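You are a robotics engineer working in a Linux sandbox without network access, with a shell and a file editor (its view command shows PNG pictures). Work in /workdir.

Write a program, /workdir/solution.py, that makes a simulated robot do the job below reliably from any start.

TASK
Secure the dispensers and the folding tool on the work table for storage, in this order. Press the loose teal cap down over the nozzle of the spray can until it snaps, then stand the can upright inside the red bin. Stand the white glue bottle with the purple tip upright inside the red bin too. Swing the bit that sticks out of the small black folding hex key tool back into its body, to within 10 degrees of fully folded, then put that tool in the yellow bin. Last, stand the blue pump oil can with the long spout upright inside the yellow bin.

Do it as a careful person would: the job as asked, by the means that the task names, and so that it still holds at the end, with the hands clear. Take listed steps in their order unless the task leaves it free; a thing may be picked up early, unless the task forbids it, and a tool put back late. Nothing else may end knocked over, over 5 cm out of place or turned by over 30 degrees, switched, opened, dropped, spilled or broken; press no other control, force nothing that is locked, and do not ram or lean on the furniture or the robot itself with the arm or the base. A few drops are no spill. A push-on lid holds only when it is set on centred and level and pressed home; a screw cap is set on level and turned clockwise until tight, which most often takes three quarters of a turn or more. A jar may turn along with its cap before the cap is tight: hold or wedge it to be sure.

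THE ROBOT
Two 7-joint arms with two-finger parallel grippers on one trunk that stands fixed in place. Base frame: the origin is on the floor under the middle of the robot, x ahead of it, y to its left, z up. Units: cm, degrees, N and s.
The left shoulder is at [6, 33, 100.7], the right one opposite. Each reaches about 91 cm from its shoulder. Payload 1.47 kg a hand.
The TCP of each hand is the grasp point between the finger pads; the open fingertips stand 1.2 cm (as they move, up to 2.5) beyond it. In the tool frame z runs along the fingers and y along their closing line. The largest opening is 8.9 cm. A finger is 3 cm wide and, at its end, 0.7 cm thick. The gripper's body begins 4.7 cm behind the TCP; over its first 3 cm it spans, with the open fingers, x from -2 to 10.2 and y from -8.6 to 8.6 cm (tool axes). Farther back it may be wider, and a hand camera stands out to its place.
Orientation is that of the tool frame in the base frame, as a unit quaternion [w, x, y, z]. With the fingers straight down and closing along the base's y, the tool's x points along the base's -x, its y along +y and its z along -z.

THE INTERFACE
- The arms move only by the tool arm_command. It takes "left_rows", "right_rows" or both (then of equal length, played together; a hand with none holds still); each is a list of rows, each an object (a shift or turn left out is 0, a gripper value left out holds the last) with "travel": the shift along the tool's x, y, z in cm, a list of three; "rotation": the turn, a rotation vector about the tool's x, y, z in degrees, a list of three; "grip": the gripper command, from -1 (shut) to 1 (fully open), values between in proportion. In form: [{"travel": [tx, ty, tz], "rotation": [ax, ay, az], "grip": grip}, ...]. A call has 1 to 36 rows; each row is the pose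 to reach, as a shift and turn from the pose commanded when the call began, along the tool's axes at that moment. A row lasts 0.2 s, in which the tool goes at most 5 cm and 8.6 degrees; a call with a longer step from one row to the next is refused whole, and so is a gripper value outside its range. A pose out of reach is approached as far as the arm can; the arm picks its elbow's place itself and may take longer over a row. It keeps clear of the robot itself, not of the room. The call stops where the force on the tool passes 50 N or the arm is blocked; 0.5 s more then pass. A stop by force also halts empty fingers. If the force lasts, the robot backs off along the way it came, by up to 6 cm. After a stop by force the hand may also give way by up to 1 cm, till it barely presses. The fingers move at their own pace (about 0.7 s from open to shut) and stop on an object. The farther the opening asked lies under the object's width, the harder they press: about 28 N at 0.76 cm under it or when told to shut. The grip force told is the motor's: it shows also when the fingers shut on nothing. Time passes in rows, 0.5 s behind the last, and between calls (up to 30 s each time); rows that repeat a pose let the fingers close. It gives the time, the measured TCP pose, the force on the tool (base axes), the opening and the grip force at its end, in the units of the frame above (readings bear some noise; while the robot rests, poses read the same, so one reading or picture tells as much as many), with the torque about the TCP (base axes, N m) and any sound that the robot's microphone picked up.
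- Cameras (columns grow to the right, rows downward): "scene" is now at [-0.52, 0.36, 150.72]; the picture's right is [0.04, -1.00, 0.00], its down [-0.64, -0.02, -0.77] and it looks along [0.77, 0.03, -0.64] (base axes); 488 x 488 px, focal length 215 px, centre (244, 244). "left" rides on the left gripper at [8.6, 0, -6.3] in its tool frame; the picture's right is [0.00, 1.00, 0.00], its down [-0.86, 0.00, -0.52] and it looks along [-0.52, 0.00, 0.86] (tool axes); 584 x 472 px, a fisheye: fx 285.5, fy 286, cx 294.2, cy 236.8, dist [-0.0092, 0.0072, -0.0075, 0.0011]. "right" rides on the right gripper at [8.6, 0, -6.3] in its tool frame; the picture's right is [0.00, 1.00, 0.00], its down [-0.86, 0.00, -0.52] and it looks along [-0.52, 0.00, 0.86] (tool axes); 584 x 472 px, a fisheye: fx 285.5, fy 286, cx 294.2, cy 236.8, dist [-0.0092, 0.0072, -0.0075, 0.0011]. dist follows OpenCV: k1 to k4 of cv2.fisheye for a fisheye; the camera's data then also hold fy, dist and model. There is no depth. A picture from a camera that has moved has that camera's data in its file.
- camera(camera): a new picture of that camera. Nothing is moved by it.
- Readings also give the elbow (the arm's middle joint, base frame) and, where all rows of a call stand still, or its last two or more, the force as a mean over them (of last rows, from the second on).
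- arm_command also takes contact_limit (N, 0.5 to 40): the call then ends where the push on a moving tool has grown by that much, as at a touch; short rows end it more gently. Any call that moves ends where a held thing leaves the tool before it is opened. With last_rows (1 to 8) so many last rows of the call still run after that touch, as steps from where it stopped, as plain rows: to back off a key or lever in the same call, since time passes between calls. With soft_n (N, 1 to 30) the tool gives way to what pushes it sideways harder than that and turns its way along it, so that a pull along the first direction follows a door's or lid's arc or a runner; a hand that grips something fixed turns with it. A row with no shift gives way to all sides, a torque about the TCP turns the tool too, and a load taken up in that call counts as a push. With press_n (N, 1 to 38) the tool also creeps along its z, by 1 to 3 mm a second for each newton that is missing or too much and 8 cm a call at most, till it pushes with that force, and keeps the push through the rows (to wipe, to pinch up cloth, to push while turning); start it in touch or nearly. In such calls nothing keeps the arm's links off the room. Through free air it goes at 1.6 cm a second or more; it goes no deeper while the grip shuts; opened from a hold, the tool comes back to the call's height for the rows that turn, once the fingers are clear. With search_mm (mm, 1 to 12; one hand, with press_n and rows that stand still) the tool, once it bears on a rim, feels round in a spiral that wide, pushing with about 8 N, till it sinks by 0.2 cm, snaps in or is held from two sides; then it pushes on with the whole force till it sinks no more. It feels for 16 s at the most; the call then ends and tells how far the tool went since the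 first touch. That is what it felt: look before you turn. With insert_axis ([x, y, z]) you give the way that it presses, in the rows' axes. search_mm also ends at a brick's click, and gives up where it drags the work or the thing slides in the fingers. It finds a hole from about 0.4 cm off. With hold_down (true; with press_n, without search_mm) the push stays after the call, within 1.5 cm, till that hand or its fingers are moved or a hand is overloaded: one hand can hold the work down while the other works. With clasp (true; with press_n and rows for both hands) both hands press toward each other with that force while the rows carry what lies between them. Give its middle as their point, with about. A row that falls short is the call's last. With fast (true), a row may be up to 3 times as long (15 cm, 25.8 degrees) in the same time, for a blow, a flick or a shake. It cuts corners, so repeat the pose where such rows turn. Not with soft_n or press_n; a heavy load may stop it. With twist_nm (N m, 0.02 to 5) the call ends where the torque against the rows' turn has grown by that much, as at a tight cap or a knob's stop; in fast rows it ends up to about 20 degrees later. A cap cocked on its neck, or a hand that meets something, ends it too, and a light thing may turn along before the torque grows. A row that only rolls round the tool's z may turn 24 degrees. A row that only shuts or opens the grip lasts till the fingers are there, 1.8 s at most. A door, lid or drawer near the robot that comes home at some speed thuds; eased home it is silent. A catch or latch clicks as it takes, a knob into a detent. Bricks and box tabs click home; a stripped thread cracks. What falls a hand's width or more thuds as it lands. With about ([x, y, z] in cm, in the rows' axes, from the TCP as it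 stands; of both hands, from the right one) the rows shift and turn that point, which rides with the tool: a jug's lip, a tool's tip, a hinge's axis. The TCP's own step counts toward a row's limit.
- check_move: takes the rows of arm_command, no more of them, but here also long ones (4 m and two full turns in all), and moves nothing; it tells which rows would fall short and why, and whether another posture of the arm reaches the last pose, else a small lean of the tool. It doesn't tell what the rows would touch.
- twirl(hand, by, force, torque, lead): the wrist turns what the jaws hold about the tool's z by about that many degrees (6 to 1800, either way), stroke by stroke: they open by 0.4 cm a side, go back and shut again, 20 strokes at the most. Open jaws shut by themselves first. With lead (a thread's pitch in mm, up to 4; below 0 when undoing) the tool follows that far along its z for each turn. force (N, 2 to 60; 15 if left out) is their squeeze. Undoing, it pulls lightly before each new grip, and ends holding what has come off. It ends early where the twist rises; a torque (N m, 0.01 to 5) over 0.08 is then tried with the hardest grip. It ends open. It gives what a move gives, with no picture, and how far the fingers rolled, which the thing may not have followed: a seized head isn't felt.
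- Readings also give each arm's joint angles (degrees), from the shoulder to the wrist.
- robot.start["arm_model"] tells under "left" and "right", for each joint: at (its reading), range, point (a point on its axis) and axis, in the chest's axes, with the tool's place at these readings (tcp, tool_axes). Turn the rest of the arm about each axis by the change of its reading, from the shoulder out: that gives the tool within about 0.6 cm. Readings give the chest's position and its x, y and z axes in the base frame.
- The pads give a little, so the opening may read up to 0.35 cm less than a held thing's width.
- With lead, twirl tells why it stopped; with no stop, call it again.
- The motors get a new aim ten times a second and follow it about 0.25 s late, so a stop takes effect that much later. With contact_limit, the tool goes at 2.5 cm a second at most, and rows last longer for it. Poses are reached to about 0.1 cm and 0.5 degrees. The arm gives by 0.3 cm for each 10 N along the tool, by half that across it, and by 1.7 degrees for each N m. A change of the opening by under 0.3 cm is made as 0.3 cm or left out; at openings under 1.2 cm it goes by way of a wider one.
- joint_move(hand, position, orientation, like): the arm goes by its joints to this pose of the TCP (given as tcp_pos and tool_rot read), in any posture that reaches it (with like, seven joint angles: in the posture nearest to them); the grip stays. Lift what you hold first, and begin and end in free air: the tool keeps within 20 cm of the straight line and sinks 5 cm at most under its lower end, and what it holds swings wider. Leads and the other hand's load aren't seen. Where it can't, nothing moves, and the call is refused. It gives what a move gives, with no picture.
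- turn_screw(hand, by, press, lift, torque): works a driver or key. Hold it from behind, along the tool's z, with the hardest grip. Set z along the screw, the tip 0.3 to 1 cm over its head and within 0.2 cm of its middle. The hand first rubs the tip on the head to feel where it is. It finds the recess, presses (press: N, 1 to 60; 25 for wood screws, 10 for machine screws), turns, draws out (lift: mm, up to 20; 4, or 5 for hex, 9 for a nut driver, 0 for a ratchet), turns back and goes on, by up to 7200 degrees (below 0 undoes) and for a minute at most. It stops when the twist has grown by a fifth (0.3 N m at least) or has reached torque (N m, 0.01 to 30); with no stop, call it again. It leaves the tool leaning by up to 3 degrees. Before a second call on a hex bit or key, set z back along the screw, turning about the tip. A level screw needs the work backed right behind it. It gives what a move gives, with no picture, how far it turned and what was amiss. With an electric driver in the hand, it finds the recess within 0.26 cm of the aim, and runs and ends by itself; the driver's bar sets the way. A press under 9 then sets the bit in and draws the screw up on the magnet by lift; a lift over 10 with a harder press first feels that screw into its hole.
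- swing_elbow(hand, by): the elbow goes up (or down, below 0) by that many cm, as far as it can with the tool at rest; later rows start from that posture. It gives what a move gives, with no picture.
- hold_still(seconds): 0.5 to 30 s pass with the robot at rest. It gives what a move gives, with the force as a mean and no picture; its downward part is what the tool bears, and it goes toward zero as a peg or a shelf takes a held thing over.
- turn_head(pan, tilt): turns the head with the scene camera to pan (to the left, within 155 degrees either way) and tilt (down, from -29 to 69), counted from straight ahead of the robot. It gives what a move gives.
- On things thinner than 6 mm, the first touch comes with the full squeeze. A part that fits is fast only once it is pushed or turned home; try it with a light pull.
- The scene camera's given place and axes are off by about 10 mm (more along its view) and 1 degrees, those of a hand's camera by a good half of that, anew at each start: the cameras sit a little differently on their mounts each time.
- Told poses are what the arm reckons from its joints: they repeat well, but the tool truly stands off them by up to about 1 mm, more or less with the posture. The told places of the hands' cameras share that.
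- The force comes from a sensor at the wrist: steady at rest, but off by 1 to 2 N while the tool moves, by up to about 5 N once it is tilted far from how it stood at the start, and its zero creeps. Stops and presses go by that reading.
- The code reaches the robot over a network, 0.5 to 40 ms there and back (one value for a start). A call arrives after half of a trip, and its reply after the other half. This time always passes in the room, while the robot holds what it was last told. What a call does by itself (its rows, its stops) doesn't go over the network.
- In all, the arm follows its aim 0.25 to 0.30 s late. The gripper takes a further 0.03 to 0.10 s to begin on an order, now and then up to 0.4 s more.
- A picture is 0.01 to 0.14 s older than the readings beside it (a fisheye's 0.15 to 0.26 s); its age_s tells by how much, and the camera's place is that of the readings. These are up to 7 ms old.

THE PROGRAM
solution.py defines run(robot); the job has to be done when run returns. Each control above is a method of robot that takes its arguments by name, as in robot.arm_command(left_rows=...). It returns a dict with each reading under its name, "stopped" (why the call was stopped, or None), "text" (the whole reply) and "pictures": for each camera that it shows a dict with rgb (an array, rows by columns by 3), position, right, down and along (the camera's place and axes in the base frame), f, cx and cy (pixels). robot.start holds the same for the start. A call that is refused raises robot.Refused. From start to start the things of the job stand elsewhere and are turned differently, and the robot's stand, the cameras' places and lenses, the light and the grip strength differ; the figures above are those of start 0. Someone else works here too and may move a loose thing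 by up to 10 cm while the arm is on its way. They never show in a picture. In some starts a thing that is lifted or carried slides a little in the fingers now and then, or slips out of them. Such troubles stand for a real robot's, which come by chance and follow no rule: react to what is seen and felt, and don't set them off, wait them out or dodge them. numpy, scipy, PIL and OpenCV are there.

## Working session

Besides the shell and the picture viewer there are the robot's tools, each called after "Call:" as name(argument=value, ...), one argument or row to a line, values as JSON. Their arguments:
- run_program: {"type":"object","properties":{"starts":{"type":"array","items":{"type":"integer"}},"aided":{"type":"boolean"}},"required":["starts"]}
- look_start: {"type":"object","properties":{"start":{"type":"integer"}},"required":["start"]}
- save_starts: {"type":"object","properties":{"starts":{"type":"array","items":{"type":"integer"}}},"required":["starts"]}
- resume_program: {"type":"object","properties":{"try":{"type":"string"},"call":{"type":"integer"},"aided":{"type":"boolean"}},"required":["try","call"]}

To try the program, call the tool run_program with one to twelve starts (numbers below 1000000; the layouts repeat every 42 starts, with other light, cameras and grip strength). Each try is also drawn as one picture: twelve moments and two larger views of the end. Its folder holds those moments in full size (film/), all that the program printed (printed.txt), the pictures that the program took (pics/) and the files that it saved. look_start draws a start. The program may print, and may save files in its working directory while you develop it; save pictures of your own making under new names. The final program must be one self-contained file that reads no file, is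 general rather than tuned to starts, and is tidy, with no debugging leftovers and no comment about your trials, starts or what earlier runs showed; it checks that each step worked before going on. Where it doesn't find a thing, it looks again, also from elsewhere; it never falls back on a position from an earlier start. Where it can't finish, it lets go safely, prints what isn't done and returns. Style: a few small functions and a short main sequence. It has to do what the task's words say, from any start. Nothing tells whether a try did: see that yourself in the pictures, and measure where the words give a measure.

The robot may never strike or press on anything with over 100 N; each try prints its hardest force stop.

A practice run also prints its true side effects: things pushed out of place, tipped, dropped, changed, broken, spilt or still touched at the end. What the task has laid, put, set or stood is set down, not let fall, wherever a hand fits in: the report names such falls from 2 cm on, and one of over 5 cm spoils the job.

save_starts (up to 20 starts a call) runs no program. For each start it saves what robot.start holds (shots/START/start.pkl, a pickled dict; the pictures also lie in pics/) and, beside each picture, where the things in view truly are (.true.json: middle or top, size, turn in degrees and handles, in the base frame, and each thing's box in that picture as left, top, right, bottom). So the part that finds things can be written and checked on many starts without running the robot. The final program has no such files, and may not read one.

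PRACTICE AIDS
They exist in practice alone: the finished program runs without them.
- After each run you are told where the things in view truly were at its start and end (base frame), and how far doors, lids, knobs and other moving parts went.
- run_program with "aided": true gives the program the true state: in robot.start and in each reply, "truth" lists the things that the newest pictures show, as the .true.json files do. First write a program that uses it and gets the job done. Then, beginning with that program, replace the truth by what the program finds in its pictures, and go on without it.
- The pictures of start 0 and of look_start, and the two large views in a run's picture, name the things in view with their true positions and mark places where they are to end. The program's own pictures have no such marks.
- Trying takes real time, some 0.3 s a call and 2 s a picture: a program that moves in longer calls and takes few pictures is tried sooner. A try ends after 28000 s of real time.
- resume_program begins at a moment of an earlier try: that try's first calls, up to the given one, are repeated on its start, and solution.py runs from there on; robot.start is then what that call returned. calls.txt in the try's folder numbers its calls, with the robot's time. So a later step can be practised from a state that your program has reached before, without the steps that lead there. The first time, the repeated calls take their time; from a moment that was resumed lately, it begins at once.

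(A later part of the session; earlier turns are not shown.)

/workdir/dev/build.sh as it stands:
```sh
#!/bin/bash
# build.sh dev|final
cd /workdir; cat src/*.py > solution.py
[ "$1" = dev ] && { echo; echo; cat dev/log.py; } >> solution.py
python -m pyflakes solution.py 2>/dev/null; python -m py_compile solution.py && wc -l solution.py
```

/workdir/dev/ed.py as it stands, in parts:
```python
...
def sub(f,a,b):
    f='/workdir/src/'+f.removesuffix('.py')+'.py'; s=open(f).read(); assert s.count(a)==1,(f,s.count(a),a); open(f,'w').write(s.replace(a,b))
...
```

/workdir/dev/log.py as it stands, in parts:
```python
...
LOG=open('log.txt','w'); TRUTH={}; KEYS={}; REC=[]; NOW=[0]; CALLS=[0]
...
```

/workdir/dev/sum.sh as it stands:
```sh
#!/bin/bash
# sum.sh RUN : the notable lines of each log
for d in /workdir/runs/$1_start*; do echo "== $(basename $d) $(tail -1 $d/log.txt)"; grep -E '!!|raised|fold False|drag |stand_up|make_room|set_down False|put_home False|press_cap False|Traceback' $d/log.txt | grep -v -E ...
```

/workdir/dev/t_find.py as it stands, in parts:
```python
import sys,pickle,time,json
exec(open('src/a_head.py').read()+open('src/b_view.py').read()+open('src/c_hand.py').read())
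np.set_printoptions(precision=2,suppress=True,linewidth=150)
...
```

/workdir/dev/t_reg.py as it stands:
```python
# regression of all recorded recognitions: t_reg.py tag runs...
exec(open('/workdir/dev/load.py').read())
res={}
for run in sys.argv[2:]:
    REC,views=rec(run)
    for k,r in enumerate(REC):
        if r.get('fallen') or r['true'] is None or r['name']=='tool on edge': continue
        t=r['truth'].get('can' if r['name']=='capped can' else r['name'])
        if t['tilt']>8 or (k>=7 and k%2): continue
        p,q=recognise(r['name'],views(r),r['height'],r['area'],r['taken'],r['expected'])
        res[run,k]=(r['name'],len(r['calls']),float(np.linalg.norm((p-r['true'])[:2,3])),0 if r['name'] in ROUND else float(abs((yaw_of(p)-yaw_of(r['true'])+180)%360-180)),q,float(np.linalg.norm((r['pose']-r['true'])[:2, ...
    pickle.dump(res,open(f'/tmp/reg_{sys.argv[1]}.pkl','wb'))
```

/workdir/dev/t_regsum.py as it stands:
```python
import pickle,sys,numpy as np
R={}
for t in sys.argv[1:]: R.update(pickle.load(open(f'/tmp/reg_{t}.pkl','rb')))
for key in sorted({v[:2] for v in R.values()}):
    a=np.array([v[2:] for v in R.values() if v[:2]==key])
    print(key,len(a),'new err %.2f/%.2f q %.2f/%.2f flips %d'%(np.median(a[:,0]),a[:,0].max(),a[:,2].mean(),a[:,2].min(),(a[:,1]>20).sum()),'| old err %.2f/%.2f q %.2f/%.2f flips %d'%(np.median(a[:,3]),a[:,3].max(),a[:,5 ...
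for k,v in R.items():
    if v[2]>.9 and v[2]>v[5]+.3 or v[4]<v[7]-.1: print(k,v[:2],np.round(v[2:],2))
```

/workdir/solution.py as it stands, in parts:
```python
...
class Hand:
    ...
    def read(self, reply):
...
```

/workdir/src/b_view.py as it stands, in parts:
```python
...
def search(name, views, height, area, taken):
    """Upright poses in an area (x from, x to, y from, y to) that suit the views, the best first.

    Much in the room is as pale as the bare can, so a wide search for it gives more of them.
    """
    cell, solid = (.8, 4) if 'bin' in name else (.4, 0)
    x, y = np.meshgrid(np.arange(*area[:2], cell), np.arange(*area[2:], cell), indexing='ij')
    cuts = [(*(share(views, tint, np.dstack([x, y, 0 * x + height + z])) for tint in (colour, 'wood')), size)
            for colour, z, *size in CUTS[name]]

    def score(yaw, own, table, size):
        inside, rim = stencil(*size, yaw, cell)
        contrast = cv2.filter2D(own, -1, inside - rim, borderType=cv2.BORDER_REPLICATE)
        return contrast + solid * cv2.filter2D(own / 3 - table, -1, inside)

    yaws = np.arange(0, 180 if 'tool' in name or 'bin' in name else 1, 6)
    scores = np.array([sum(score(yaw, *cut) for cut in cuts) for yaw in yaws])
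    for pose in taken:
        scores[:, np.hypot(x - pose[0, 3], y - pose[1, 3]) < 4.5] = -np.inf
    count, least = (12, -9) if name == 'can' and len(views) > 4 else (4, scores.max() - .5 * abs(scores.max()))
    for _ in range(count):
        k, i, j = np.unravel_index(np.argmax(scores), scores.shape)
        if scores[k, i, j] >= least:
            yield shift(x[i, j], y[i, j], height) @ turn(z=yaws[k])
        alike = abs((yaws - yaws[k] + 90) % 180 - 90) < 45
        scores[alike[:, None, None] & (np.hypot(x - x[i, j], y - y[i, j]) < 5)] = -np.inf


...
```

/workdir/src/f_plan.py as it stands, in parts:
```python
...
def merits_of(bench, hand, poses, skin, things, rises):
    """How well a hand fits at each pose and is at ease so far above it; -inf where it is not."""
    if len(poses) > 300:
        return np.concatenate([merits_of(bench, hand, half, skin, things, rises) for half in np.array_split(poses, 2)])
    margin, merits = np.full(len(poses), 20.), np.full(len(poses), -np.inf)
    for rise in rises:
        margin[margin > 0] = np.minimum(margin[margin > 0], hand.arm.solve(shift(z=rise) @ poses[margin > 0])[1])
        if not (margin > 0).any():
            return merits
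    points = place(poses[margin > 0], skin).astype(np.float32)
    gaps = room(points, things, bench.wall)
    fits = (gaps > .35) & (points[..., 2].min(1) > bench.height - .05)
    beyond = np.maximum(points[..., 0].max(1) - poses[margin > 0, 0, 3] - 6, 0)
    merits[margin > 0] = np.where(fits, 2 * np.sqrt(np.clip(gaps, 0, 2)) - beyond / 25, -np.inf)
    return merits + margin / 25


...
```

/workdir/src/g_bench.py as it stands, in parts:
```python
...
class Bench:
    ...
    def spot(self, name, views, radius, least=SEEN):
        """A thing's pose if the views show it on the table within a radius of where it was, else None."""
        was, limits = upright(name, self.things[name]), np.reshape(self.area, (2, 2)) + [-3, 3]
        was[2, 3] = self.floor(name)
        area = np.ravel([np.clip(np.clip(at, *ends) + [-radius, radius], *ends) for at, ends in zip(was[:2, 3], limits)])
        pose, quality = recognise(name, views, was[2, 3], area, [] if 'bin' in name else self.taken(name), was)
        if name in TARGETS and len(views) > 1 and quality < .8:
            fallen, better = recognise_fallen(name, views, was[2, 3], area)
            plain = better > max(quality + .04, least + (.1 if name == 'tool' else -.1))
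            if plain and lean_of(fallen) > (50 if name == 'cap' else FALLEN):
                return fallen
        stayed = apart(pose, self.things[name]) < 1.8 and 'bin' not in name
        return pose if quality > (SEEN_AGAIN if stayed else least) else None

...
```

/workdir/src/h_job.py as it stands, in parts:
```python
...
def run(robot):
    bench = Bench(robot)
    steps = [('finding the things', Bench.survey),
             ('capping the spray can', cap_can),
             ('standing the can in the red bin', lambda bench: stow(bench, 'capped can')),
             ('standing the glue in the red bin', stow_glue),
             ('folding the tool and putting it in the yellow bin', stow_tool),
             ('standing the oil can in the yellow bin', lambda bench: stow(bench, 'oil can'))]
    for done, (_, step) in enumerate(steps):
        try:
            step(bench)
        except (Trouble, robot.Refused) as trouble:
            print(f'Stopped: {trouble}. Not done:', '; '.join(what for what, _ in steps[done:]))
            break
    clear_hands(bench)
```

```bash
cd /workdir; export OMP_NUM_THREADS=1; A=$(ls runs | grep '^040'); B=$(ls runs | grep '^041' | grep -v start65); (python dev/t_reg.py a $A & python dev/t_reg.py b $B; wait); python dev/t_regsum.py a b | cut -c1-170; dev/build.sh dev
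```

```text
('can', 1) 19 new err 0.24/15.58 q 0.36/0.00 flips 0 | old err 0.24/15.58 q 0.36/0.00 flips 0
('can', 2) 13 new err 0.10/44.30 q 0.63/0.34 flips 0 | old err 0.10/44.30 q 0.63/0.34 flips 0
('can', 3) 1 new err 0.14/0.14 q 0.65/0.65 flips 0 | old err 0.14/0.14 q 0.65/0.65 flips 0
('can', 4) 1 new err 41.44/41.44 q 0.31/0.31 flips 0 | old err 44.81/44.81 q 0.60/0.60 flips 0
('can', 10) 24 new err 0.08/0.25 q 0.70/0.54 flips 0 | old err 0.08/42.30 q 0.69/0.38 flips 0
('cap', 1) 5 new err 0.12/0.14 q 0.59/0.37 flips 0 | old err 0.12/0.14 q 0.59/0.36 flips 0
('cap', 2) 24 new err 0.06/0.18 q 0.85/0.61 flips 0 | old err 0.06/0.18 q 0.85/0.61 flips 0
('cap', 10) 23 new err 0.07/0.18 q 0.82/0.51 flips 0 | old err 0.07/0.18 q 0.82/0.51 flips 0
('capped can', 1) 31 new err 0.09/0.37 q 0.69/0.47 flips 0 | old err 0.09/0.37 q 0.69/0.47 flips 0
('capped can', 2) 42 new err 0.08/0.34 q 0.71/0.64 flips 0 | old err 0.08/0.34 q 0.71/0.64 flips 0
('glue', 1) 10 new err 0.18/0.29 q 0.70/0.55 flips 7 | old err 0.18/0.29 q 0.70/0.55 flips 7
('glue', 2) 13 new err 0.11/0.24 q 0.77/0.66 flips 7 | old err 0.11/0.23 q 0.77/0.66 flips 7
('glue', 10) 23 new err 0.11/0.29 q 0.78/0.57 flips 12 | old err 0.11/0.29 q 0.78/0.57 flips 13
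('oil can', 1) 15 new err 0.23/0.60 q 0.71/0.56 flips 0 | old err 0.23/0.59 q 0.70/0.56 flips 0
('oil can', 2) 25 new err 0.23/1.04 q 0.63/0.45 flips 0 | old err 0.24/1.02 q 0.63/0.45 flips 0
('oil can', 10) 23 new err 0.16/0.88 q 0.75/0.70 flips 0 | old err 0.15/0.89 q 0.75/0.70 flips 0
('red bin', 1) 23 new err 0.16/0.96 q 0.65/0.00 flips 0 | old err 0.16/1.92 q 0.65/0.00 flips 0
('red bin', 2) 34 new err 0.18/1.34 q 0.77/0.41 flips 0 | old err 0.19/1.13 q 0.76/0.38 flips 0
('red bin', 3) 1 new err 0.17/0.17 q 0.62/0.62 flips 0 | old err 0.17/0.17 q 0.62/0.62 flips 0
('red bin', 10) 23 new err 0.15/0.25 q 0.91/0.80 flips 0 | old err 0.15/0.25 q 0.91/0.80 flips 0
('tool', 1) 22 new err 0.29/0.45 q 0.67/0.49 flips 4 | old err 0.29/0.45 q 0.67/0.49 flips 4
('tool', 2) 25 new err 0.20/0.47 q 0.85/0.80 flips 4 | old err 0.20/0.47 q 0.85/0.80 flips 4
('tool', 10) 23 new err 0.23/0.48 q 0.83/0.67 flips 0 | old err 0.24/0.48 q 0.83/0.67 flips 0
('yellow bin', 1) 24 new err 0.19/2.04 q 0.35/0.00 flips 0 | old err 0.19/0.81 q 0.34/0.00 flips 0
('yellow bin', 2) 84 new err 0.13/0.27 q 0.85/0.64 flips 0 | old err 0.13/0.27 q 0.85/0.64 flips 0
('yellow bin', 10) 23 new err 0.13/0.22 q 0.90/0.83 flips 0 | old err 0.13/0.21 q 0.90/0.83 flips 0
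('040_start55', 52) ('yellow bin', 1) [ 2.04 16.66  0.59  0.81  9.87  0.48]
('041_start70', 8) ('can', 4) [41.44  0.    0.31 44.81  0.    0.6 ]
1789 solution.py
```

Call:
run_program(
  starts=[65,70,84,85,86,87,88,89,90,91],
  aided=true,
)

```text
start 65: the program ran to its end; ended at 457 s after 299 calls; force stops 0; side effects: none; picture: runs/042_start65/film.png
truly, at the start (base frame, cm): contact cleaner can middle [58.4, 10.5, 79.6], turned -67.0 degrees; glue bottle middle [53.7, -32.2, 80.2], turned 112.0 degrees; folding hex key tool middle [68.9, 13.1, 72.6], turned 41.0 degrees; parts bin middle [58.8, 42.0, 77.7], turned 91.0 degrees; oil can middle [79.2, -42.0, 80.8], turned 9.0 degrees; parts bin top [58.8, 42.0, 71.9], turned 91.0 degrees; lid middle [57.0, 23.0, 73.8], turned 90.0 degrees; parts bin middle [67.1, -11.5, 77.7], turned 174.0 degrees
truly, at the end (base frame, cm): contact cleaner can middle [67.7, -5.2, 80.0], turned -63.0 degrees; parts bin top [67.1, -11.5, 71.9], turned 174.0 degrees; glue bottle middle [67.1, -13.2, 80.6], turned 84.0 degrees; fold-out cross-head bit middle [63.3, 42.2, 73.1], turned to 0.1 degrees (shut 0.0, open 180.0); folding hex key tool middle [63.4, 43.6, 73.0], turned -178.0 degrees; parts bin middle [58.8, 42.0, 77.7], turned 91.0 degrees; oil can middle [53.4, 44.1, 81.2], turned -46.0 degrees; parts bin top [58.8, 42.0, 71.9], turned 91.0 degrees; grey fan plug middle [55.0, -72.5, 93.0], turned 180.0 degrees
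truly, parts that move: fold-out cross-head bit turns from 0 (shut) to 180 (open) degrees: 178 at the start, -0 to 178 on the way, 0.1 at the end; five millimetre hex key turns from 0 (shut) to 180 (open) degrees: 0 at the start, 0 to 0.1 on the way, 0.1 at the end; six millimetre hex key turns from 0 (shut) to 180 (open) degrees: 0 at the start, 0 to 0.1 on the way, 0.1 at the end; four millimetre hex key turns from 0 (shut) to 180 (open) degrees: 0 at the start, 0 to 0.1 on the way, 0.1 at the end; three millimetre hex key turns from 0 (shut) to 180 (open) degrees: 0 at the start, 0 to 0.1 on the way, 0.1 at the end; fan rotor turns from 0 (shut) to 360 (open) degrees: -0 at the start, -0 to -0 on the way, -0 at the end; hand vacuum switch turns from -11 (shut) to 11 (open) degrees: -11 at the start, -11 to -11 on the way, -11 at the end; two millimetre hex key turns from 0 (shut) to 180 (open) degrees: 0 at the start, 0 to 0.1 on the way, 0.1 at the end

start 70: the program ran to its end; ended at 458 s after 301 calls; force stops 0; side effects: none; picture: runs/042_start70/film.png
truly, at the start (base frame, cm): contact cleaner can middle [50.3, 19.5, 79.6], turned -10.0 degrees; parts bin top [55.8, 0.3, 71.9], turned 124.0 degrees; glue bottle middle [63.3, -23.6, 80.2], turned -89.0 degrees; fold-out cross-head bit middle [60.9, 27.5, 72.5], turned to 178.0 degrees (shut 0.0, open 180.0); folding hex key tool middle [61.9, 22.3, 72.6], turned 13.0 degrees; parts bin middle [54.1, 49.1, 77.7], turned 3.0 degrees; oil can middle [56.0, -35.8, 80.8], turned -13.0 degrees; parts bin top [54.1, 49.1, 71.9], turned 3.0 degrees; lid middle [52.0, 28.0, 73.8], turned 90.0 degrees; parts bin middle [55.8, 0.3, 77.7], turned 124.0 degrees; spare nozzle wheel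 middle [47.9, -2.6, 72.4], turned 124.0 degrees; spare nozzle wheel middle [51.5, -6.8, 72.4], turned 124.0 degrees
truly, at the end (base frame, cm): contact cleaner can middle [61.2, 3.8, 80.0], turned -15.0 degrees; glue bottle middle [53.9, -1.1, 80.6], turned -41.0 degrees; fold-out cross-head bit middle [54.8, 44.6, 73.1], turned to 0.1 degrees (shut 0.0, open 180.0); folding hex key tool middle [56.1, 44.5, 73.0], turned 93.0 degrees; parts bin middle [54.1, 49.1, 77.7], turned 3.0 degrees; oil can middle [50.8, 55.9, 81.2], turned -39.0 degrees; parts bin top [54.1, 49.1, 71.9], turned 3.0 degrees; grey fan plug middle [50.0, -67.5, 93.0], turned 180.0 degrees
truly, parts that move: fold-out cross-head bit turns from 0 (shut) to 180 (open) degrees: 178 at the start, -0 to 178 on the way, 0.1 at the end; five millimetre hex key turns from 0 (shut) to 180 (open) degrees: 0 at the start, 0 to 0.1 on the way, 0.1 at the end; six millimetre hex key turns from 0 (shut) to 180 (open) degrees: 0 at the start, 0 to 0.1 on the way, 0.1 at the end; hand vacuum switch turns from -11 (shut) to 11 (open) degrees: -11 at the start, -11 to -11 on the way, -11 at the end; fan rotor turns from 0 (shut) to 360 (open) degrees: -0 at the start, -0 to -0 on the way, -0 at the end; three millimetre hex key turns from 0 (shut) to 180 (open) degrees: 0 at the start, 0 to 0.1 on the way, 0.1 at the end; four millimetre hex key turns from 0 (shut) to 180 (open) degrees: 0 at the start, 0 to 0.1 on the way, 0.1 at the end; two millimetre hex key turns from 0 (shut) to 180 (open) degrees: 0 at the start, 0 to 0.1 on the way, 0.1 at the end

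start 84: the program ran to its end; ended at 447 s after 290 calls; force stops 0; side effects: none; picture: runs/042_start84/film.png
truly, at the start (base frame, cm): contact cleaner can middle [60.6, 7.5, 79.6], turned -45.0 degrees; parts bin top [67.8, -13.7, 71.9], turned -161.0 degrees; glue bottle middle [71.9, -36.4, 80.2], turned -20.0 degrees; folding hex key tool middle [71.6, 16.9, 72.6], turned 35.0 degrees; parts bin middle [65.0, 37.1, 77.7], turned -147.0 degrees; oil can middle [76.3, -55.2, 80.8], turned 32.0 degrees; lid middle [62.0, 18.0, 73.8], turned 90.0 degrees
truly, at the end (base frame, cm): contact cleaner can middle [65.5, -7.9, 80.0], turned -45.0 degrees; glue bottle middle [68.2, -15.3, 80.6], turned -54.0 degrees; fold-out cross-head bit middle [59.8, 39.4, 73.1], turned to 0.1 degrees (shut 0.0, open 180.0); folding hex key tool middle [61.0, 39.9, 73.0], turned 123.0 degrees; parts bin middle [65.0, 37.1, 77.7], turned -147.0 degrees; oil can middle [66.9, 30.7, 81.2], turned 75.0 degrees
truly, parts that move: fold-out cross-head bit turns from 0 (shut) to 180 (open) degrees: 178 at the start, -0 to 178 on the way, 0.1 at the end; five millimetre hex key turns from 0 (shut) to 180 (open) degrees: 0 at the start, 0 to 0.1 on the way, 0.1 at the end; six millimetre hex key turns from 0 (shut) to 180 (open) degrees: 0 at the start, 0 to 0.1 on the way, 0.1 at the end; four millimetre hex key turns from 0 (shut) to 180 (open) degrees: 0 at the start, 0 to 0.1 on the way, 0.1 at the end; three millimetre hex key turns from 0 (shut) to 180 (open) degrees: 0 at the start, 0 to 0.1 on the way, 0.1 at the end; two millimetre hex key turns from 0 (shut) to 180 (open) degrees: 0 at the start, 0 to 0.1 on the way, 0.1 at the end; hand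 vacuum switch turns from -11 (shut) to 11 (open) degrees: -11 at the start, -11 to -11 on the way, -11 at the end; dust cup release button slides from 0 (shut) to 3 (open) mm: -0 at the start, -0 to -0 on the way, -0 at the end

start 85: the program ran to its end; ended at 483 s after 309 calls; force stops 0; side effects: none; picture: runs/042_start85/film.png
truly, at the start (base frame, cm): contact cleaner can middle [52.3, 4.5, 79.6], turned 19.0 degrees; parts bin top [55.5, -14.3, 71.9], turned 98.0 degrees; glue bottle middle [50.0, -35.5, 80.2], turned -84.0 degrees; folding hex key tool middle [65.1, 10.7, 72.6], turned -23.0 degrees; parts bin middle [55.6, 39.3, 77.7], turned 123.0 degrees; oil can middle [52.4, -55.2, 80.8], turned 89.0 degrees; parts bin top [55.6, 39.3, 71.9], turned 123.0 degrees; lid middle [52.0, 18.0, 73.8], turned 90.0 degrees; parts bin middle [55.5, -14.3, 77.7], turned 98.0 degrees
truly, at the end (base frame, cm): contact cleaner can middle [61.9, -13.5, 80.0], turned 17.0 degrees; parts bin top [55.5, -14.3, 71.9], turned 98.0 degrees; glue bottle middle [53.4, -14.6, 80.6], turned -68.0 degrees; fold-out cross-head bit middle [61.0, 38.9, 73.1], turned to 0.1 degrees (shut 0.0, open 180.0); folding hex key tool middle [60.4, 40.1, 73.0], turned -147.0 degrees; parts bin middle [55.6, 39.3, 77.7], turned 123.0 degrees; oil can middle [51.5, 34.0, 81.2], turned 81.0 degrees; grey fan plug middle [50.0, -77.5, 93.0], turned -180.0 degrees
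truly, parts that move: fold-out cross-head bit turns from 0 (shut) to 180 (open) degrees: 178 at the start, -0 to 178 on the way, 0.1 at the end; five millimetre hex key turns from 0 (shut) to 180 (open) degrees: 0 at the start, 0 to 0.1 on the way, 0.1 at the end; six millimetre hex key turns from 0 (shut) to 180 (open) degrees: 0 at the start, 0 to 0.1 on the way, 0.1 at the end; four millimetre hex key turns from 0 (shut) to 180 (open) degrees: 0 at the start, 0 to 0.1 on the way, 0.1 at the end; three millimetre hex key turns from 0 (shut) to 180 (open) degrees: 0 at the start, 0 to 0.1 on the way, 0.1 at the end; hand vacuum switch turns from -11 (shut) to 11 (open) degrees: -11 at the start, -11 to -11 on the way, -11 at the end; dust cup release button slides from 0 (shut) to 3 (open) mm: -0 at the start, -0 to -0 on the way, -0 at the end; fan rotor turns from 0 (shut) to 360 (open) degrees: -0 at the start, -0 to -0 on the way, -0 at the end

start 86: the program ran to its end; ended at 499 s after 331 calls; force stops 0; side effects: none; picture: runs/042_start86/film.png
truly, at the start (base frame, cm): contact cleaner can middle [56.0, 13.1, 79.6], turned 95.0 degrees; parts bin top [62.8, -2.8, 71.9], turned -89.0 degrees; glue bottle middle [56.1, -26.3, 80.2], turned 2.0 degrees; fold-out cross-head bit middle [70.0, 16.1, 72.5], turned to 178.0 degrees (shut 0.0, open 180.0); folding hex key tool middle [67.9, 20.9, 72.6], turned -154.0 degrees; parts bin middle [60.1, 38.6, 77.7], turned -72.0 degrees; oil can middle [53.9, -51.7, 80.8], turned -86.0 degrees; parts bin top [60.1, 38.6, 71.9], turned -72.0 degrees; lid middle [57.0, 23.0, 73.8], turned 90.0 degrees; parts bin middle [62.8, -2.8, 77.7], turned -89.0 degrees; spare nozzle wheel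 middle [71.0, -4.6, 72.4], turned -89.0 degrees
truly, at the end (base frame, cm): contact cleaner can middle [56.7, -3.0, 80.0], turned 96.0 degrees; glue bottle middle [64.6, -4.8, 80.6], turned 1.0 degrees; fold-out cross-head bit middle [56.7, 34.0, 73.1], turned to 0.1 degrees (shut 0.0, open 180.0); folding hex key tool middle [56.5, 35.3, 73.0], turned -162.0 degrees; parts bin middle [60.1, 38.6, 77.7], turned -72.0 degrees; oil can middle [60.8, 41.1, 81.2], turned -30.0 degrees; parts bin top [60.1, 38.6, 71.9], turned -72.0 degrees; grey fan plug middle [55.0, -72.5, 93.0], turned 180.0 degrees; six millimetre hex key middle [55.3, 37.1, 73.0], turned to 0.1 degrees (shut 0.0, open 180.0); five millimetre hex key middle [56.1, 37.4, 73.0], turned to 0.1 degrees (shut 0.0, open 180.0); four millimetre hex key middle [56.7, 37.6, 73.0], turned to 0.1 degrees (shut 0.0, open 180.0); three millimetre hex key middle [56.3, 33.0, 73.1], turned to 0.1 degrees (shut 0.0, open 180.0)
truly, parts that move: fold-out cross-head bit turns from 0 (shut) to 180 (open) degrees: 178 at the start, -0 to 178 on the way, 0.1 at the end; six millimetre hex key turns from 0 (shut) to 180 (open) degrees: 0 at the start, 0 to 0.1 on the way, 0.1 at the end; five millimetre hex key turns from 0 (shut) to 180 (open) degrees: 0 at the start, 0 to 0.1 on the way, 0.1 at the end; fan rotor turns from 0 (shut) to 360 (open) degrees: -0 at the start, -0 to -0 on the way, -0 at the end; hand vacuum switch turns from -11 (shut) to 11 (open) degrees: -11 at the start, -11 to -11 on the way, -11 at the end; four millimetre hex key turns from 0 (shut) to 180 (open) degrees: 0 at the start, 0 to 0.1 on the way, 0.1 at the end; three millimetre hex key turns from 0 (shut) to 180 (open) degrees: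 0 at the start, 0 to 0.1 on the way, 0.1 at the end; two millimetre hex key turns from 0 (shut) to 180 (open) degrees: 0 at the start, 0 to 0.1 on the way, 0.1 at the end

start 87: the program ran to its end; ended at 456 s after 292 calls; force stops 0; side effects: none; picture: runs/042_start87/film.png
truly, at the start (base frame, cm): contact cleaner can middle [53.8, 13.2, 79.6], turned -88.0 degrees; glue bottle middle [65.5, -27.8, 80.2], turned -102.0 degrees; folding hex key tool middle [70.9, 14.0, 72.6], turned -122.0 degrees; parts bin middle [58.3, 44.1, 77.7], turned 23.0 degrees; oil can middle [59.9, -47.2, 80.8], turned -8.0 degrees; parts bin middle [61.0, -7.9, 77.7], turned 163.0 degrees; lid middle [57.0, 23.0, 73.8], turned 90.0 degrees
truly, at the end (base frame, cm): contact cleaner can middle [62.8, -2.0, 80.0], turned -90.0 degrees; parts bin top [61.0, -7.9, 71.9], turned 163.0 degrees; glue bottle middle [60.3, -9.3, 80.6], turned -107.0 degrees; fold-out cross-head bit middle [60.2, 40.0, 73.1], turned to 0.3 degrees (shut 0.0, open 180.0); folding hex key tool middle [61.5, 40.3, 73.0], turned 113.0 degrees; parts bin middle [58.3, 44.1, 77.7], turned 23.0 degrees; oil can middle [55.9, 44.9, 81.2], turned 65.0 degrees; grey fan plug middle [55.0, -72.5, 93.0], turned 180.0 degrees
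truly, parts that move: fold-out cross-head bit turns from 0 (shut) to 180 (open) degrees: 178 at the start, -0 to 178 on the way, 0.3 at the end; six millimetre hex key turns from 0 (shut) to 180 (open) degrees: 0 at the start, 0 to 0.1 on the way, 0.1 at the end; five millimetre hex key turns from 0 (shut) to 180 (open) degrees: 0 at the start, 0 to 0.1 on the way, 0.1 at the end; two millimetre hex key turns from 0 (shut) to 180 (open) degrees: 0 at the start, 0 to 0.1 on the way, 0.1 at the end; fan rotor turns from 0 (shut) to 360 (open) degrees: -0 at the start, -0 to -0 on the way, -0 at the end; hand vacuum switch turns from -11 (shut) to 11 (open) degrees: -11 at the start, -11 to -11 on the way, -11 at the end; four millimetre hex key turns from 0 (shut) to 180 (open) degrees: 0 at the start, 0 to 0.1 on the way, 0.1 at the end; three millimetre hex key turns from 0 (shut) to 180 (open) degrees: 0 at the start, 0 to 0.1 on the way, 0.1 at the end

start 88: the program ran to its end; ended at 499 s after 319 calls; force stops 0; side effects: none; picture: runs/042_start88/film.png
truly, at the start (base frame, cm): contact cleaner can middle [70.5, 23.6, 79.6], turned -85.0 degrees; glue bottle middle [67.3, -23.9, 80.2], turned 168.0 degrees; fold-out cross-head bit middle [56.2, 13.8, 72.5], turned to 178.0 degrees (shut 0.0, open 180.0); folding hex key tool middle [53.6, 18.4, 72.6], turned -149.0 degrees; parts bin middle [63.1, 47.8, 77.7], turned 38.0 degrees; oil can middle [58.2, -50.8, 80.8], turned -131.0 degrees; lid middle [57.0, 28.0, 73.8], turned 90.0 degrees; six millimetre hex key middle [52.0, 19.9, 72.7], turned to 0.0 degrees (shut 0.0, open 180.0); parts bin middle [65.4, -3.4, 77.7], turned 8.0 degrees
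truly, at the end (base frame, cm): contact cleaner can middle [66.4, -9.7, 80.0], turned -93.0 degrees; parts bin top [65.4, -3.4, 71.9], turned 8.0 degrees; glue bottle middle [65.1, -2.0, 80.6], turned 143.0 degrees; fold-out cross-head bit middle [65.8, 44.4, 73.1], turned to 0.4 degrees (shut 0.0, open 180.0); folding hex key tool middle [67.0, 45.1, 73.0], turned 130.0 degrees; parts bin middle [63.1, 47.8, 77.7], turned 38.0 degrees; oil can middle [61.5, 53.7, 81.2], turned -99.0 degrees; parts bin top [63.1, 47.8, 71.9], turned 38.0 degrees; grey fan plug middle [55.0, -67.5, 93.0], turned -180.0 degrees
truly, parts that move: fold-out cross-head bit turns from 0 (shut) to 180 (open) degrees: 178 at the start, -0 to 178 on the way, 0.4 at the end; six millimetre hex key turns from 0 (shut) to 180 (open) degrees: 0 at the start, 0 to 0.1 on the way, 0.1 at the end; four millimetre hex key turns from 0 (shut) to 180 (open) degrees: 0 at the start, 0 to 0.1 on the way, 0.1 at the end; five millimetre hex key turns from 0 (shut) to 180 (open) degrees: 0 at the start, 0 to 0.1 on the way, 0.1 at the end; fan rotor turns from 0 (shut) to 360 (open) degrees: -0 at the start, -0 to -0 on the way, -0 at the end; two millimetre hex key turns from 0 (shut) to 180 (open) degrees: 0 at the start, 0 to 0.1 on the way, 0.1 at the end; three millimetre hex key turns from 0 (shut) to 180 (open) degrees: 0 at the start, 0 to 0.1 on the way, 0.1 at the end; hand vacuum switch turns from -11 (shut) to 11 (open) degrees: -11 at the start, -11 to -11 on the way, -11 at the end

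start 89: the program ran to its end; ended at 518 s after 342 calls; force stops 0; side effects: none; picture: runs/042_start89/film.png
truly, at the start (base frame, cm): contact cleaner can middle [71.8, 21.6, 79.6], turned -23.0 degrees; parts bin top [61.9, -3.9, 71.9], turned 71.0 degrees; glue bottle middle [61.4, -29.6, 80.2], turned 142.0 degrees; folding hex key tool middle [57.3, 13.0, 72.6], turned -153.0 degrees; parts bin middle [60.8, 40.1, 77.7], turned -3.0 degrees; oil can middle [66.4, -54.8, 80.8], turned -16.0 degrees; parts bin middle [61.9, -3.9, 77.7], turned 71.0 degrees; lid middle [57.0, 23.0, 73.8], turned 90.0 degrees
truly, at the end (base frame, cm): contact cleaner can middle [67.6, -6.0, 80.0], turned -28.0 degrees; glue bottle middle [59.7, -5.4, 80.6], turned 133.0 degrees; fold-out cross-head bit middle [61.3, 34.1, 73.1], turned to 0.1 degrees (shut 0.0, open 180.0); folding hex key tool middle [60.1, 34.6, 73.0], turned -106.0 degrees; parts bin middle [60.8, 40.1, 77.7], turned -3.0 degrees; oil can middle [58.7, 41.6, 81.2], turned 39.0 degrees; grey fan plug middle [55.0, -72.5, 93.0], turned -180.0 degrees
truly, parts that move: fold-out cross-head bit turns from 0 (shut) to 180 (open) degrees: 178 at the start, -0 to 178 on the way, 0.1 at the end; six millimetre hex key turns from 0 (shut) to 180 (open) degrees: 0 at the start, 0 to 4 on the way, 4 at the end; four millimetre hex key turns from 0 (shut) to 180 (open) degrees: 0 at the start, 0 to 4.9 on the way, 4.9 at the end; five millimetre hex key turns from 0 (shut) to 180 (open) degrees: 0 at the start, 0 to 3.9 on the way, 3.9 at the end; two millimetre hex key turns from 0 (shut) to 180 (open) degrees: 0 at the start, 0 to 1.2 on the way, 1.2 at the end; hand vacuum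 switch turns from -11 (shut) to 11 (open) degrees: -11 at the start, -11 to -11 on the way, -11 at the end; fan rotor turns from 0 (shut) to 360 (open) degrees: -0 at the start, -0 to -0 on the way, -0 at the end; three millimetre hex key turns from 0 (shut) to 180 (open) degrees: 0 at the start, 0 to 1.1 on the way, 1.1 at the end

start 90: the program ran to its end; ended at 472 s after 297 calls; force stops 0; side effects: none; picture: runs/042_start90/film.png
truly, at the start (base frame, cm): contact cleaner can middle [51.8, 28.3, 79.6], turned -17.0 degrees; parts bin top [43.3, -1.3, 71.9], turned 86.0 degrees; glue bottle middle [40.4, -18.7, 80.2], turned 150.0 degrees; fold-out cross-head bit middle [40.9, 19.4, 72.5], turned to 178.0 degrees (shut 0.0, open 180.0); folding hex key tool middle [46.1, 18.6, 72.6], turned 84.0 degrees; parts bin middle [39.4, 52.5, 77.7], turned 103.0 degrees; oil can middle [60.8, -45.0, 80.8], turned -175.0 degrees; parts bin top [39.4, 52.5, 71.9], turned 103.0 degrees; parts bin middle [43.3, -1.3, 77.7], turned 86.0 degrees; spare nozzle wheel middle [35.6, -4.3, 72.4], turned 86.0 degrees; spare nozzle wheel middle [35.3, 1.3, 72.4], turned 86.0 degrees; lid middle [37.0, 33.0, 73.8], turned 90.0 degrees; two millimetre hex key middle [43.9, 17.9, 72.6], turned to 0.0 degrees (shut 0.0, open 180.0); five millimetre hex key middle [48.1, 18.1, 72.7], turned to 0.0 degrees (shut 0.0, open 180.0); hand vacuum cord middle [62.6, -2.5, 72.1]; six millimetre hex key middle [48.2, 19.0, 72.7], turned to 0.0 degrees (shut 0.0, open 180.0)
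truly, at the end (base frame, cm): contact cleaner can middle [49.8, -1.8, 80.0], turned -20.0 degrees; glue bottle middle [41.7, -1.3, 80.6], turned 147.0 degrees; fold-out cross-head bit middle [44.0, 53.2, 73.1], turned to 0.4 degrees (shut 0.0, open 180.0); folding hex key tool middle [44.1, 51.8, 73.0], turned 13.0 degrees; parts bin middle [39.4, 52.5, 77.7], turned 103.0 degrees; oil can middle [38.7, 50.6, 81.2], turned 156.0 degrees; parts bin top [39.4, 52.5, 71.9], turned 103.0 degrees; grey fan plug middle [35.0, -62.5, 93.0], turned -180.0 degrees; four millimetre hex key middle [43.6, 49.6, 73.0], turned to 0.2 degrees (shut 0.0, open 180.0); five millimetre hex key middle [44.3, 49.7, 73.0], turned to 0.2 degrees (shut 0.0, open 180.0); six millimetre hex key middle [45.2, 49.9, 73.0], turned to 0.2 degrees (shut 0.0, open 180.0); two millimetre hex key middle [42.8, 53.7, 73.1], turned to 0.1 degrees (shut 0.0, open 180.0); three millimetre hex key middle [44.6, 54.1, 73.1], turned to 0.1 degrees (shut 0.0, open 180.0); fan cord middle [55.8, -49.2, 74.9]
truly, parts that move: fold-out cross-head bit turns from 0 (shut) to 180 (open) degrees: 178 at the start, -0 to 178 on the way, 0.4 at the end; two millimetre hex key turns from 0 (shut) to 180 (open) degrees: 0 at the start, 0 to 0.1 on the way, 0.1 at the end; five millimetre hex key turns from 0 (shut) to 180 (open) degrees: 0 at the start, 0 to 0.2 on the way, 0.2 at the end; six millimetre hex key turns from 0 (shut) to 180 (open) degrees: 0 at the start, 0 to 0.2 on the way, 0.2 at the end; hand vacuum switch turns from -11 (shut) to 11 (open) degrees: -11 at the start, -11 to -11 on the way, -11 at the end; fan rotor turns from 0 (shut) to 360 (open) degrees: -0 at the start, -0 to -0 on the way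, -0 at the end; four millimetre hex key turns from 0 (shut) to 180 (open) degrees: 0 at the start, 0 to 0.2 on the way, 0.2 at the end; three millimetre hex key turns from 0 (shut) to 180 (open) degrees: 0 at the start, 0 to 0.1 on the way, 0.1 at the end

start 91: the program ran to its end; ended at 510 s after 337 calls; force stops 0; side effects: none; picture: runs/042_start91/film.png
truly, at the start (base frame, cm): contact cleaner can middle [59.6, 13.7, 79.6], turned 171.0 degrees; glue bottle middle [60.6, -30.5, 80.2], turned -170.0 degrees; folding hex key tool middle [71.2, 19.6, 72.6], turned 171.0 degrees; parts bin middle [64.9, 40.4, 77.7], turned 175.0 degrees; oil can middle [84.5, -46.5, 80.8], turned -166.0 degrees; lid middle [62.0, 23.0, 73.8], turned 90.0 degrees
truly, at the end (base frame, cm): contact cleaner can middle [64.4, -2.7, 80.0], turned 151.0 degrees; parts bin top [64.8, -9.0, 71.9], turned -175.0 degrees; glue bottle middle [64.7, -10.6, 80.6], turned -129.0 degrees; fold-out cross-head bit middle [65.0, 44.7, 73.1], turned to 0.1 degrees (shut 0.0, open 180.0); folding hex key tool middle [63.7, 45.0, 73.0], turned -95.0 degrees; parts bin middle [64.9, 40.4, 77.7], turned 175.0 degrees; oil can middle [66.4, 33.8, 81.2], turned 133.0 degrees; grey fan plug middle [60.0, -72.5, 93.0], turned 180.0 degrees
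truly, parts that move: fold-out cross-head bit turns from 0 (shut) to 180 (open) degrees: 178 at the start, -0 to 178 on the way, 0.1 at the end; six millimetre hex key turns from 0 (shut) to 180 (open) degrees: 0 at the start, 0 to 0.1 on the way, 0.1 at the end; five millimetre hex key turns from 0 (shut) to 180 (open) degrees: 0 at the start, 0 to 0.1 on the way, 0.1 at the end; three millimetre hex key turns from 0 (shut) to 180 (open) degrees: 0 at the start, 0 to 0.1 on the way, 0.1 at the end; four millimetre hex key turns from 0 (shut) to 180 (open) degrees: 0 at the start, 0 to 0.1 on the way, 0.1 at the end; two millimetre hex key turns from 0 (shut) to 180 (open) degrees: 0 at the start, 0 to 0.1 on the way, 0.1 at the end; hand vacuum switch turns from -11 (shut) to 11 (open) degrees: -11 at the start, -11 to -11 on the way, -11 at the end; fan rotor turns from 0 (shut) to 360 (open) degrees: -0 at the start, -0 to -0 on the way, -0 at the end
```

```bash
cd /workdir; dev/sum.sh 042 | cut -c1-190; cat runs/042_*/printed.txt
```

```text
== 042_start65 [299 457s] real 869
== 042_start70 [301 458s] real 900
[184 260s]   !! refused joint_move it found no way there; nothing moved
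== 042_start84 [290 447s] real 877
== 042_start85 [309 483s] real 936
== 042_start86 [331 499s] real 971
[74 96s] make_room  (1s)
== 042_start87 [292 456s] real 870
== 042_start88 [319 499s] real 963
== 042_start89 [342 518s] real 972
[181 248s]   !! arm_command stopped in row 9 (left hand): the held thing left the tool;  
[184 252s] fold raised Lost('the tool is not in the fingers')
[204 279s]   !! arm_command stopped in row 3 (left hand): the held thing left the tool;  
== 042_start90 [297 472s] real 874
== 042_start91 [337 510s] real 953
[74 94s] make_room  (1s)
[215 292s]   !! refused joint_move it found no way there; nothing moved
```

```bash
cd /workdir; dev/build.sh final; awk 'length>115{print FILENAME": "FNR": "length}' src/*.py; python - <<'EOF'
import ast,re
s=open('/workdir/solution.py').read(); t=ast.parse(s)
names=[]
for n in ast.walk(t):
    if isinstance(n,(ast.FunctionDef,ast.ClassDef)): names.append((n.name,n.end_lineno-n.lineno+1,isinstance(n,ast.FunctionDef)))
for n in t.body:
    if isinstance(n,ast.Assign):
        for x in ast.walk(n.targets[0]):
            if isinstance(x,ast.Name): names.append((x.id,0,False))
print([n for n,_,_ in names if len(re.findall(r'\b'+n+r'\b',s))<2])
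print(sorted([(l,n) for n,l,f in names if f],reverse=True)[:15], sum(f for _,_,f in names))
EOF
awk 'length>110' solution.py | wc -l; grep -n '#' solution.py | grep -v -- '----' | cut -c1-150
```

```text
1676 solution.py
src/f_plan.py: 126: 119
src/g_bench.py: 116: 121
[]
[(31, 'plan_dragging'), (26, 'search'), (23, 'recognise'), (23, 'plan_righting'), (20, 'fit'), (19, 'search_fallen'), (18, 'stow_tool'), (18, 'come_over'), (17, 'survey'), (17, 'solve'), (17, 'slots'), (17, 'hand_parts'), (16, 'matches'), (16, 'colours'), (15, 'run')] 165
21
76:# A thing's frame lies in the middle of its foot. Its x points to a bin's low front, to the
77:# hex tool's hinge and to the oil can's handle.
79:WOOD_HUE = 15   # in warmer light, the warm hues are shifted back until the table has this one
82:CAP_SEAT = 13.0     # height of the cap's lower edge once it has snapped on
95:# Convex parts, each with its colour.
109:BANDS = {'capped can': [('teal', lathe((3.3, .6), (3.3, 1.9)))]}     # they tell which way a thing lies
110:# Level cuts (colour, height, half length, half width); a cut as long as it is wide is round.
628:        self.load = None    # the name of what the hand holds, and its grasp
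629:        self.sag = 0        # how much lower than gripped it may hang
687:# The room a thing takes, as upright rounded boxes: x, y, half length, half width, radius, top.
700:# The points of a carried thing that may meet something.
711:HOVER = 6.5     # a hand comes down straight from so far above a grasp
712:OVER_BIN = 15.5     # and from so far above a place in a bin
713:BACK = shift(z=-5)  # it comes to a fallen thing from so far back along its fingers
714:LOW = 2.8       # a load is carried so far above whatever is under it
715:ABOVE = 15      # the hand that folds the tool comes down from so far above
716:NEAR = 15      # a thing so near another may be in the way to it
717:CLEAR = 27      # so far above the table a hand is over everything
718:SLID = 3        # a load that has slid in the fingers may hang so much lower
719:EMPTY = .5      # fingers that shut so far hold nothing
749:# A tool on its back is held by its tail, as its bit folds in from above.
751:# Where a fallen thing is gripped to stand it up: frames on its axis, with its width there.
935:# Poses of the left hand for an overview, from the table's front edge: position, heading and
936:# tilt. The right hand mirrors them.
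940:SEEN = .55      # the share of its outline that must show for a thing to count as found
941:SEEN_AGAIN = .35    # and the share that will do where it was expected
942:FALLEN = 11     # a thing that leans by more does not stand
950:        self.things = {}    # the pose of each thing
951:        self.tried = []     # poses that a hand had better not aim for again
1531:# The shut fingertips of the pushing hand, in the tool's frame: they come over the bit, push it
1532:# down and round the hinge, and end under the body.
1535:FOLDED = 1.8    # how far the fingertips rise from there to a bit that is all the way in
```

```bash
cd /workdir; cat > /tmp/e1.py <<'EOF'
exec(open('/workdir/dev/ed.py').read())
sub('f_plan.py',"""        return np.concatenate([merits_of(bench, hand, half, skin, things, rises) for half in np.array_split(poses, 2)])
""","""        halves = np.array_split(poses, 2)
        return np.concatenate([merits_of(bench, hand, half, skin, things, rises) for half in halves])
""")
sub('g_bench.py',"""        area = np.ravel([np.clip(np.clip(at, *ends) + [-radius, radius], *ends) for at, ends in zip(was[:2, 3], limits)])
""","""        area = np.ravel([np.clip(np.clip(at, *ends) + [-radius, radius], *ends)
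                         for at, ends in zip(was[:2, 3], limits)])
""")
sub('b_view.py',"""    count, least = (12, -9) if name == 'can' and len(views) > 4 else (4, scores.max() - .5 * abs(scores.max()))
    for _ in range(count):
        k, i, j = np.unravel_index(np.argmax(scores), scores.shape)
        if scores[k, i, j] >= least:
""","""    least, wide = scores.max() - .5 * abs(scores.max()), name == 'can' and len(views) > 4
    for _ in range(12 if wide else 4):
        k, i, j = np.unravel_index(np.argmax(scores), scores.shape)
        if wide or scores[k, i, j] >= least:
""")
sub('h_job.py',"""        except (Trouble, robot.Refused) as trouble:
            print(""","""        except Exception as trouble:    # whatever it is, the hands have to let go safely
            print(""")
EOF
python /tmp/e1.py
# the dev build logs the traceback of anything that is not a Trouble
grep -q "_print=" dev/log.py || cat >> dev/log.py <<'EOF'
_print=print
def print(*a,**k):
    if 'file' not in k: traceback.print_exc(file=LOG); LOG.flush()
    _print(*a,**k)
EOF
dev/build.sh dev; cat dev/sum.sh
```

```text
1795 solution.py
#!/bin/bash
# sum.sh RUN : the notable lines of each log
for d in /workdir/runs/$1_start*; do echo "== $(basename $d) $(tail -1 $d/log.txt)"; grep -E '!!|raised|fold False|drag |stand_up|make_room|set_down False|put_home False|press_cap False|Traceback' $d/log.txt | grep -v -E 'snap|(carry|set_down|put_aside|put_home|pick) raised Lost' | cut -c1-130; done
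```

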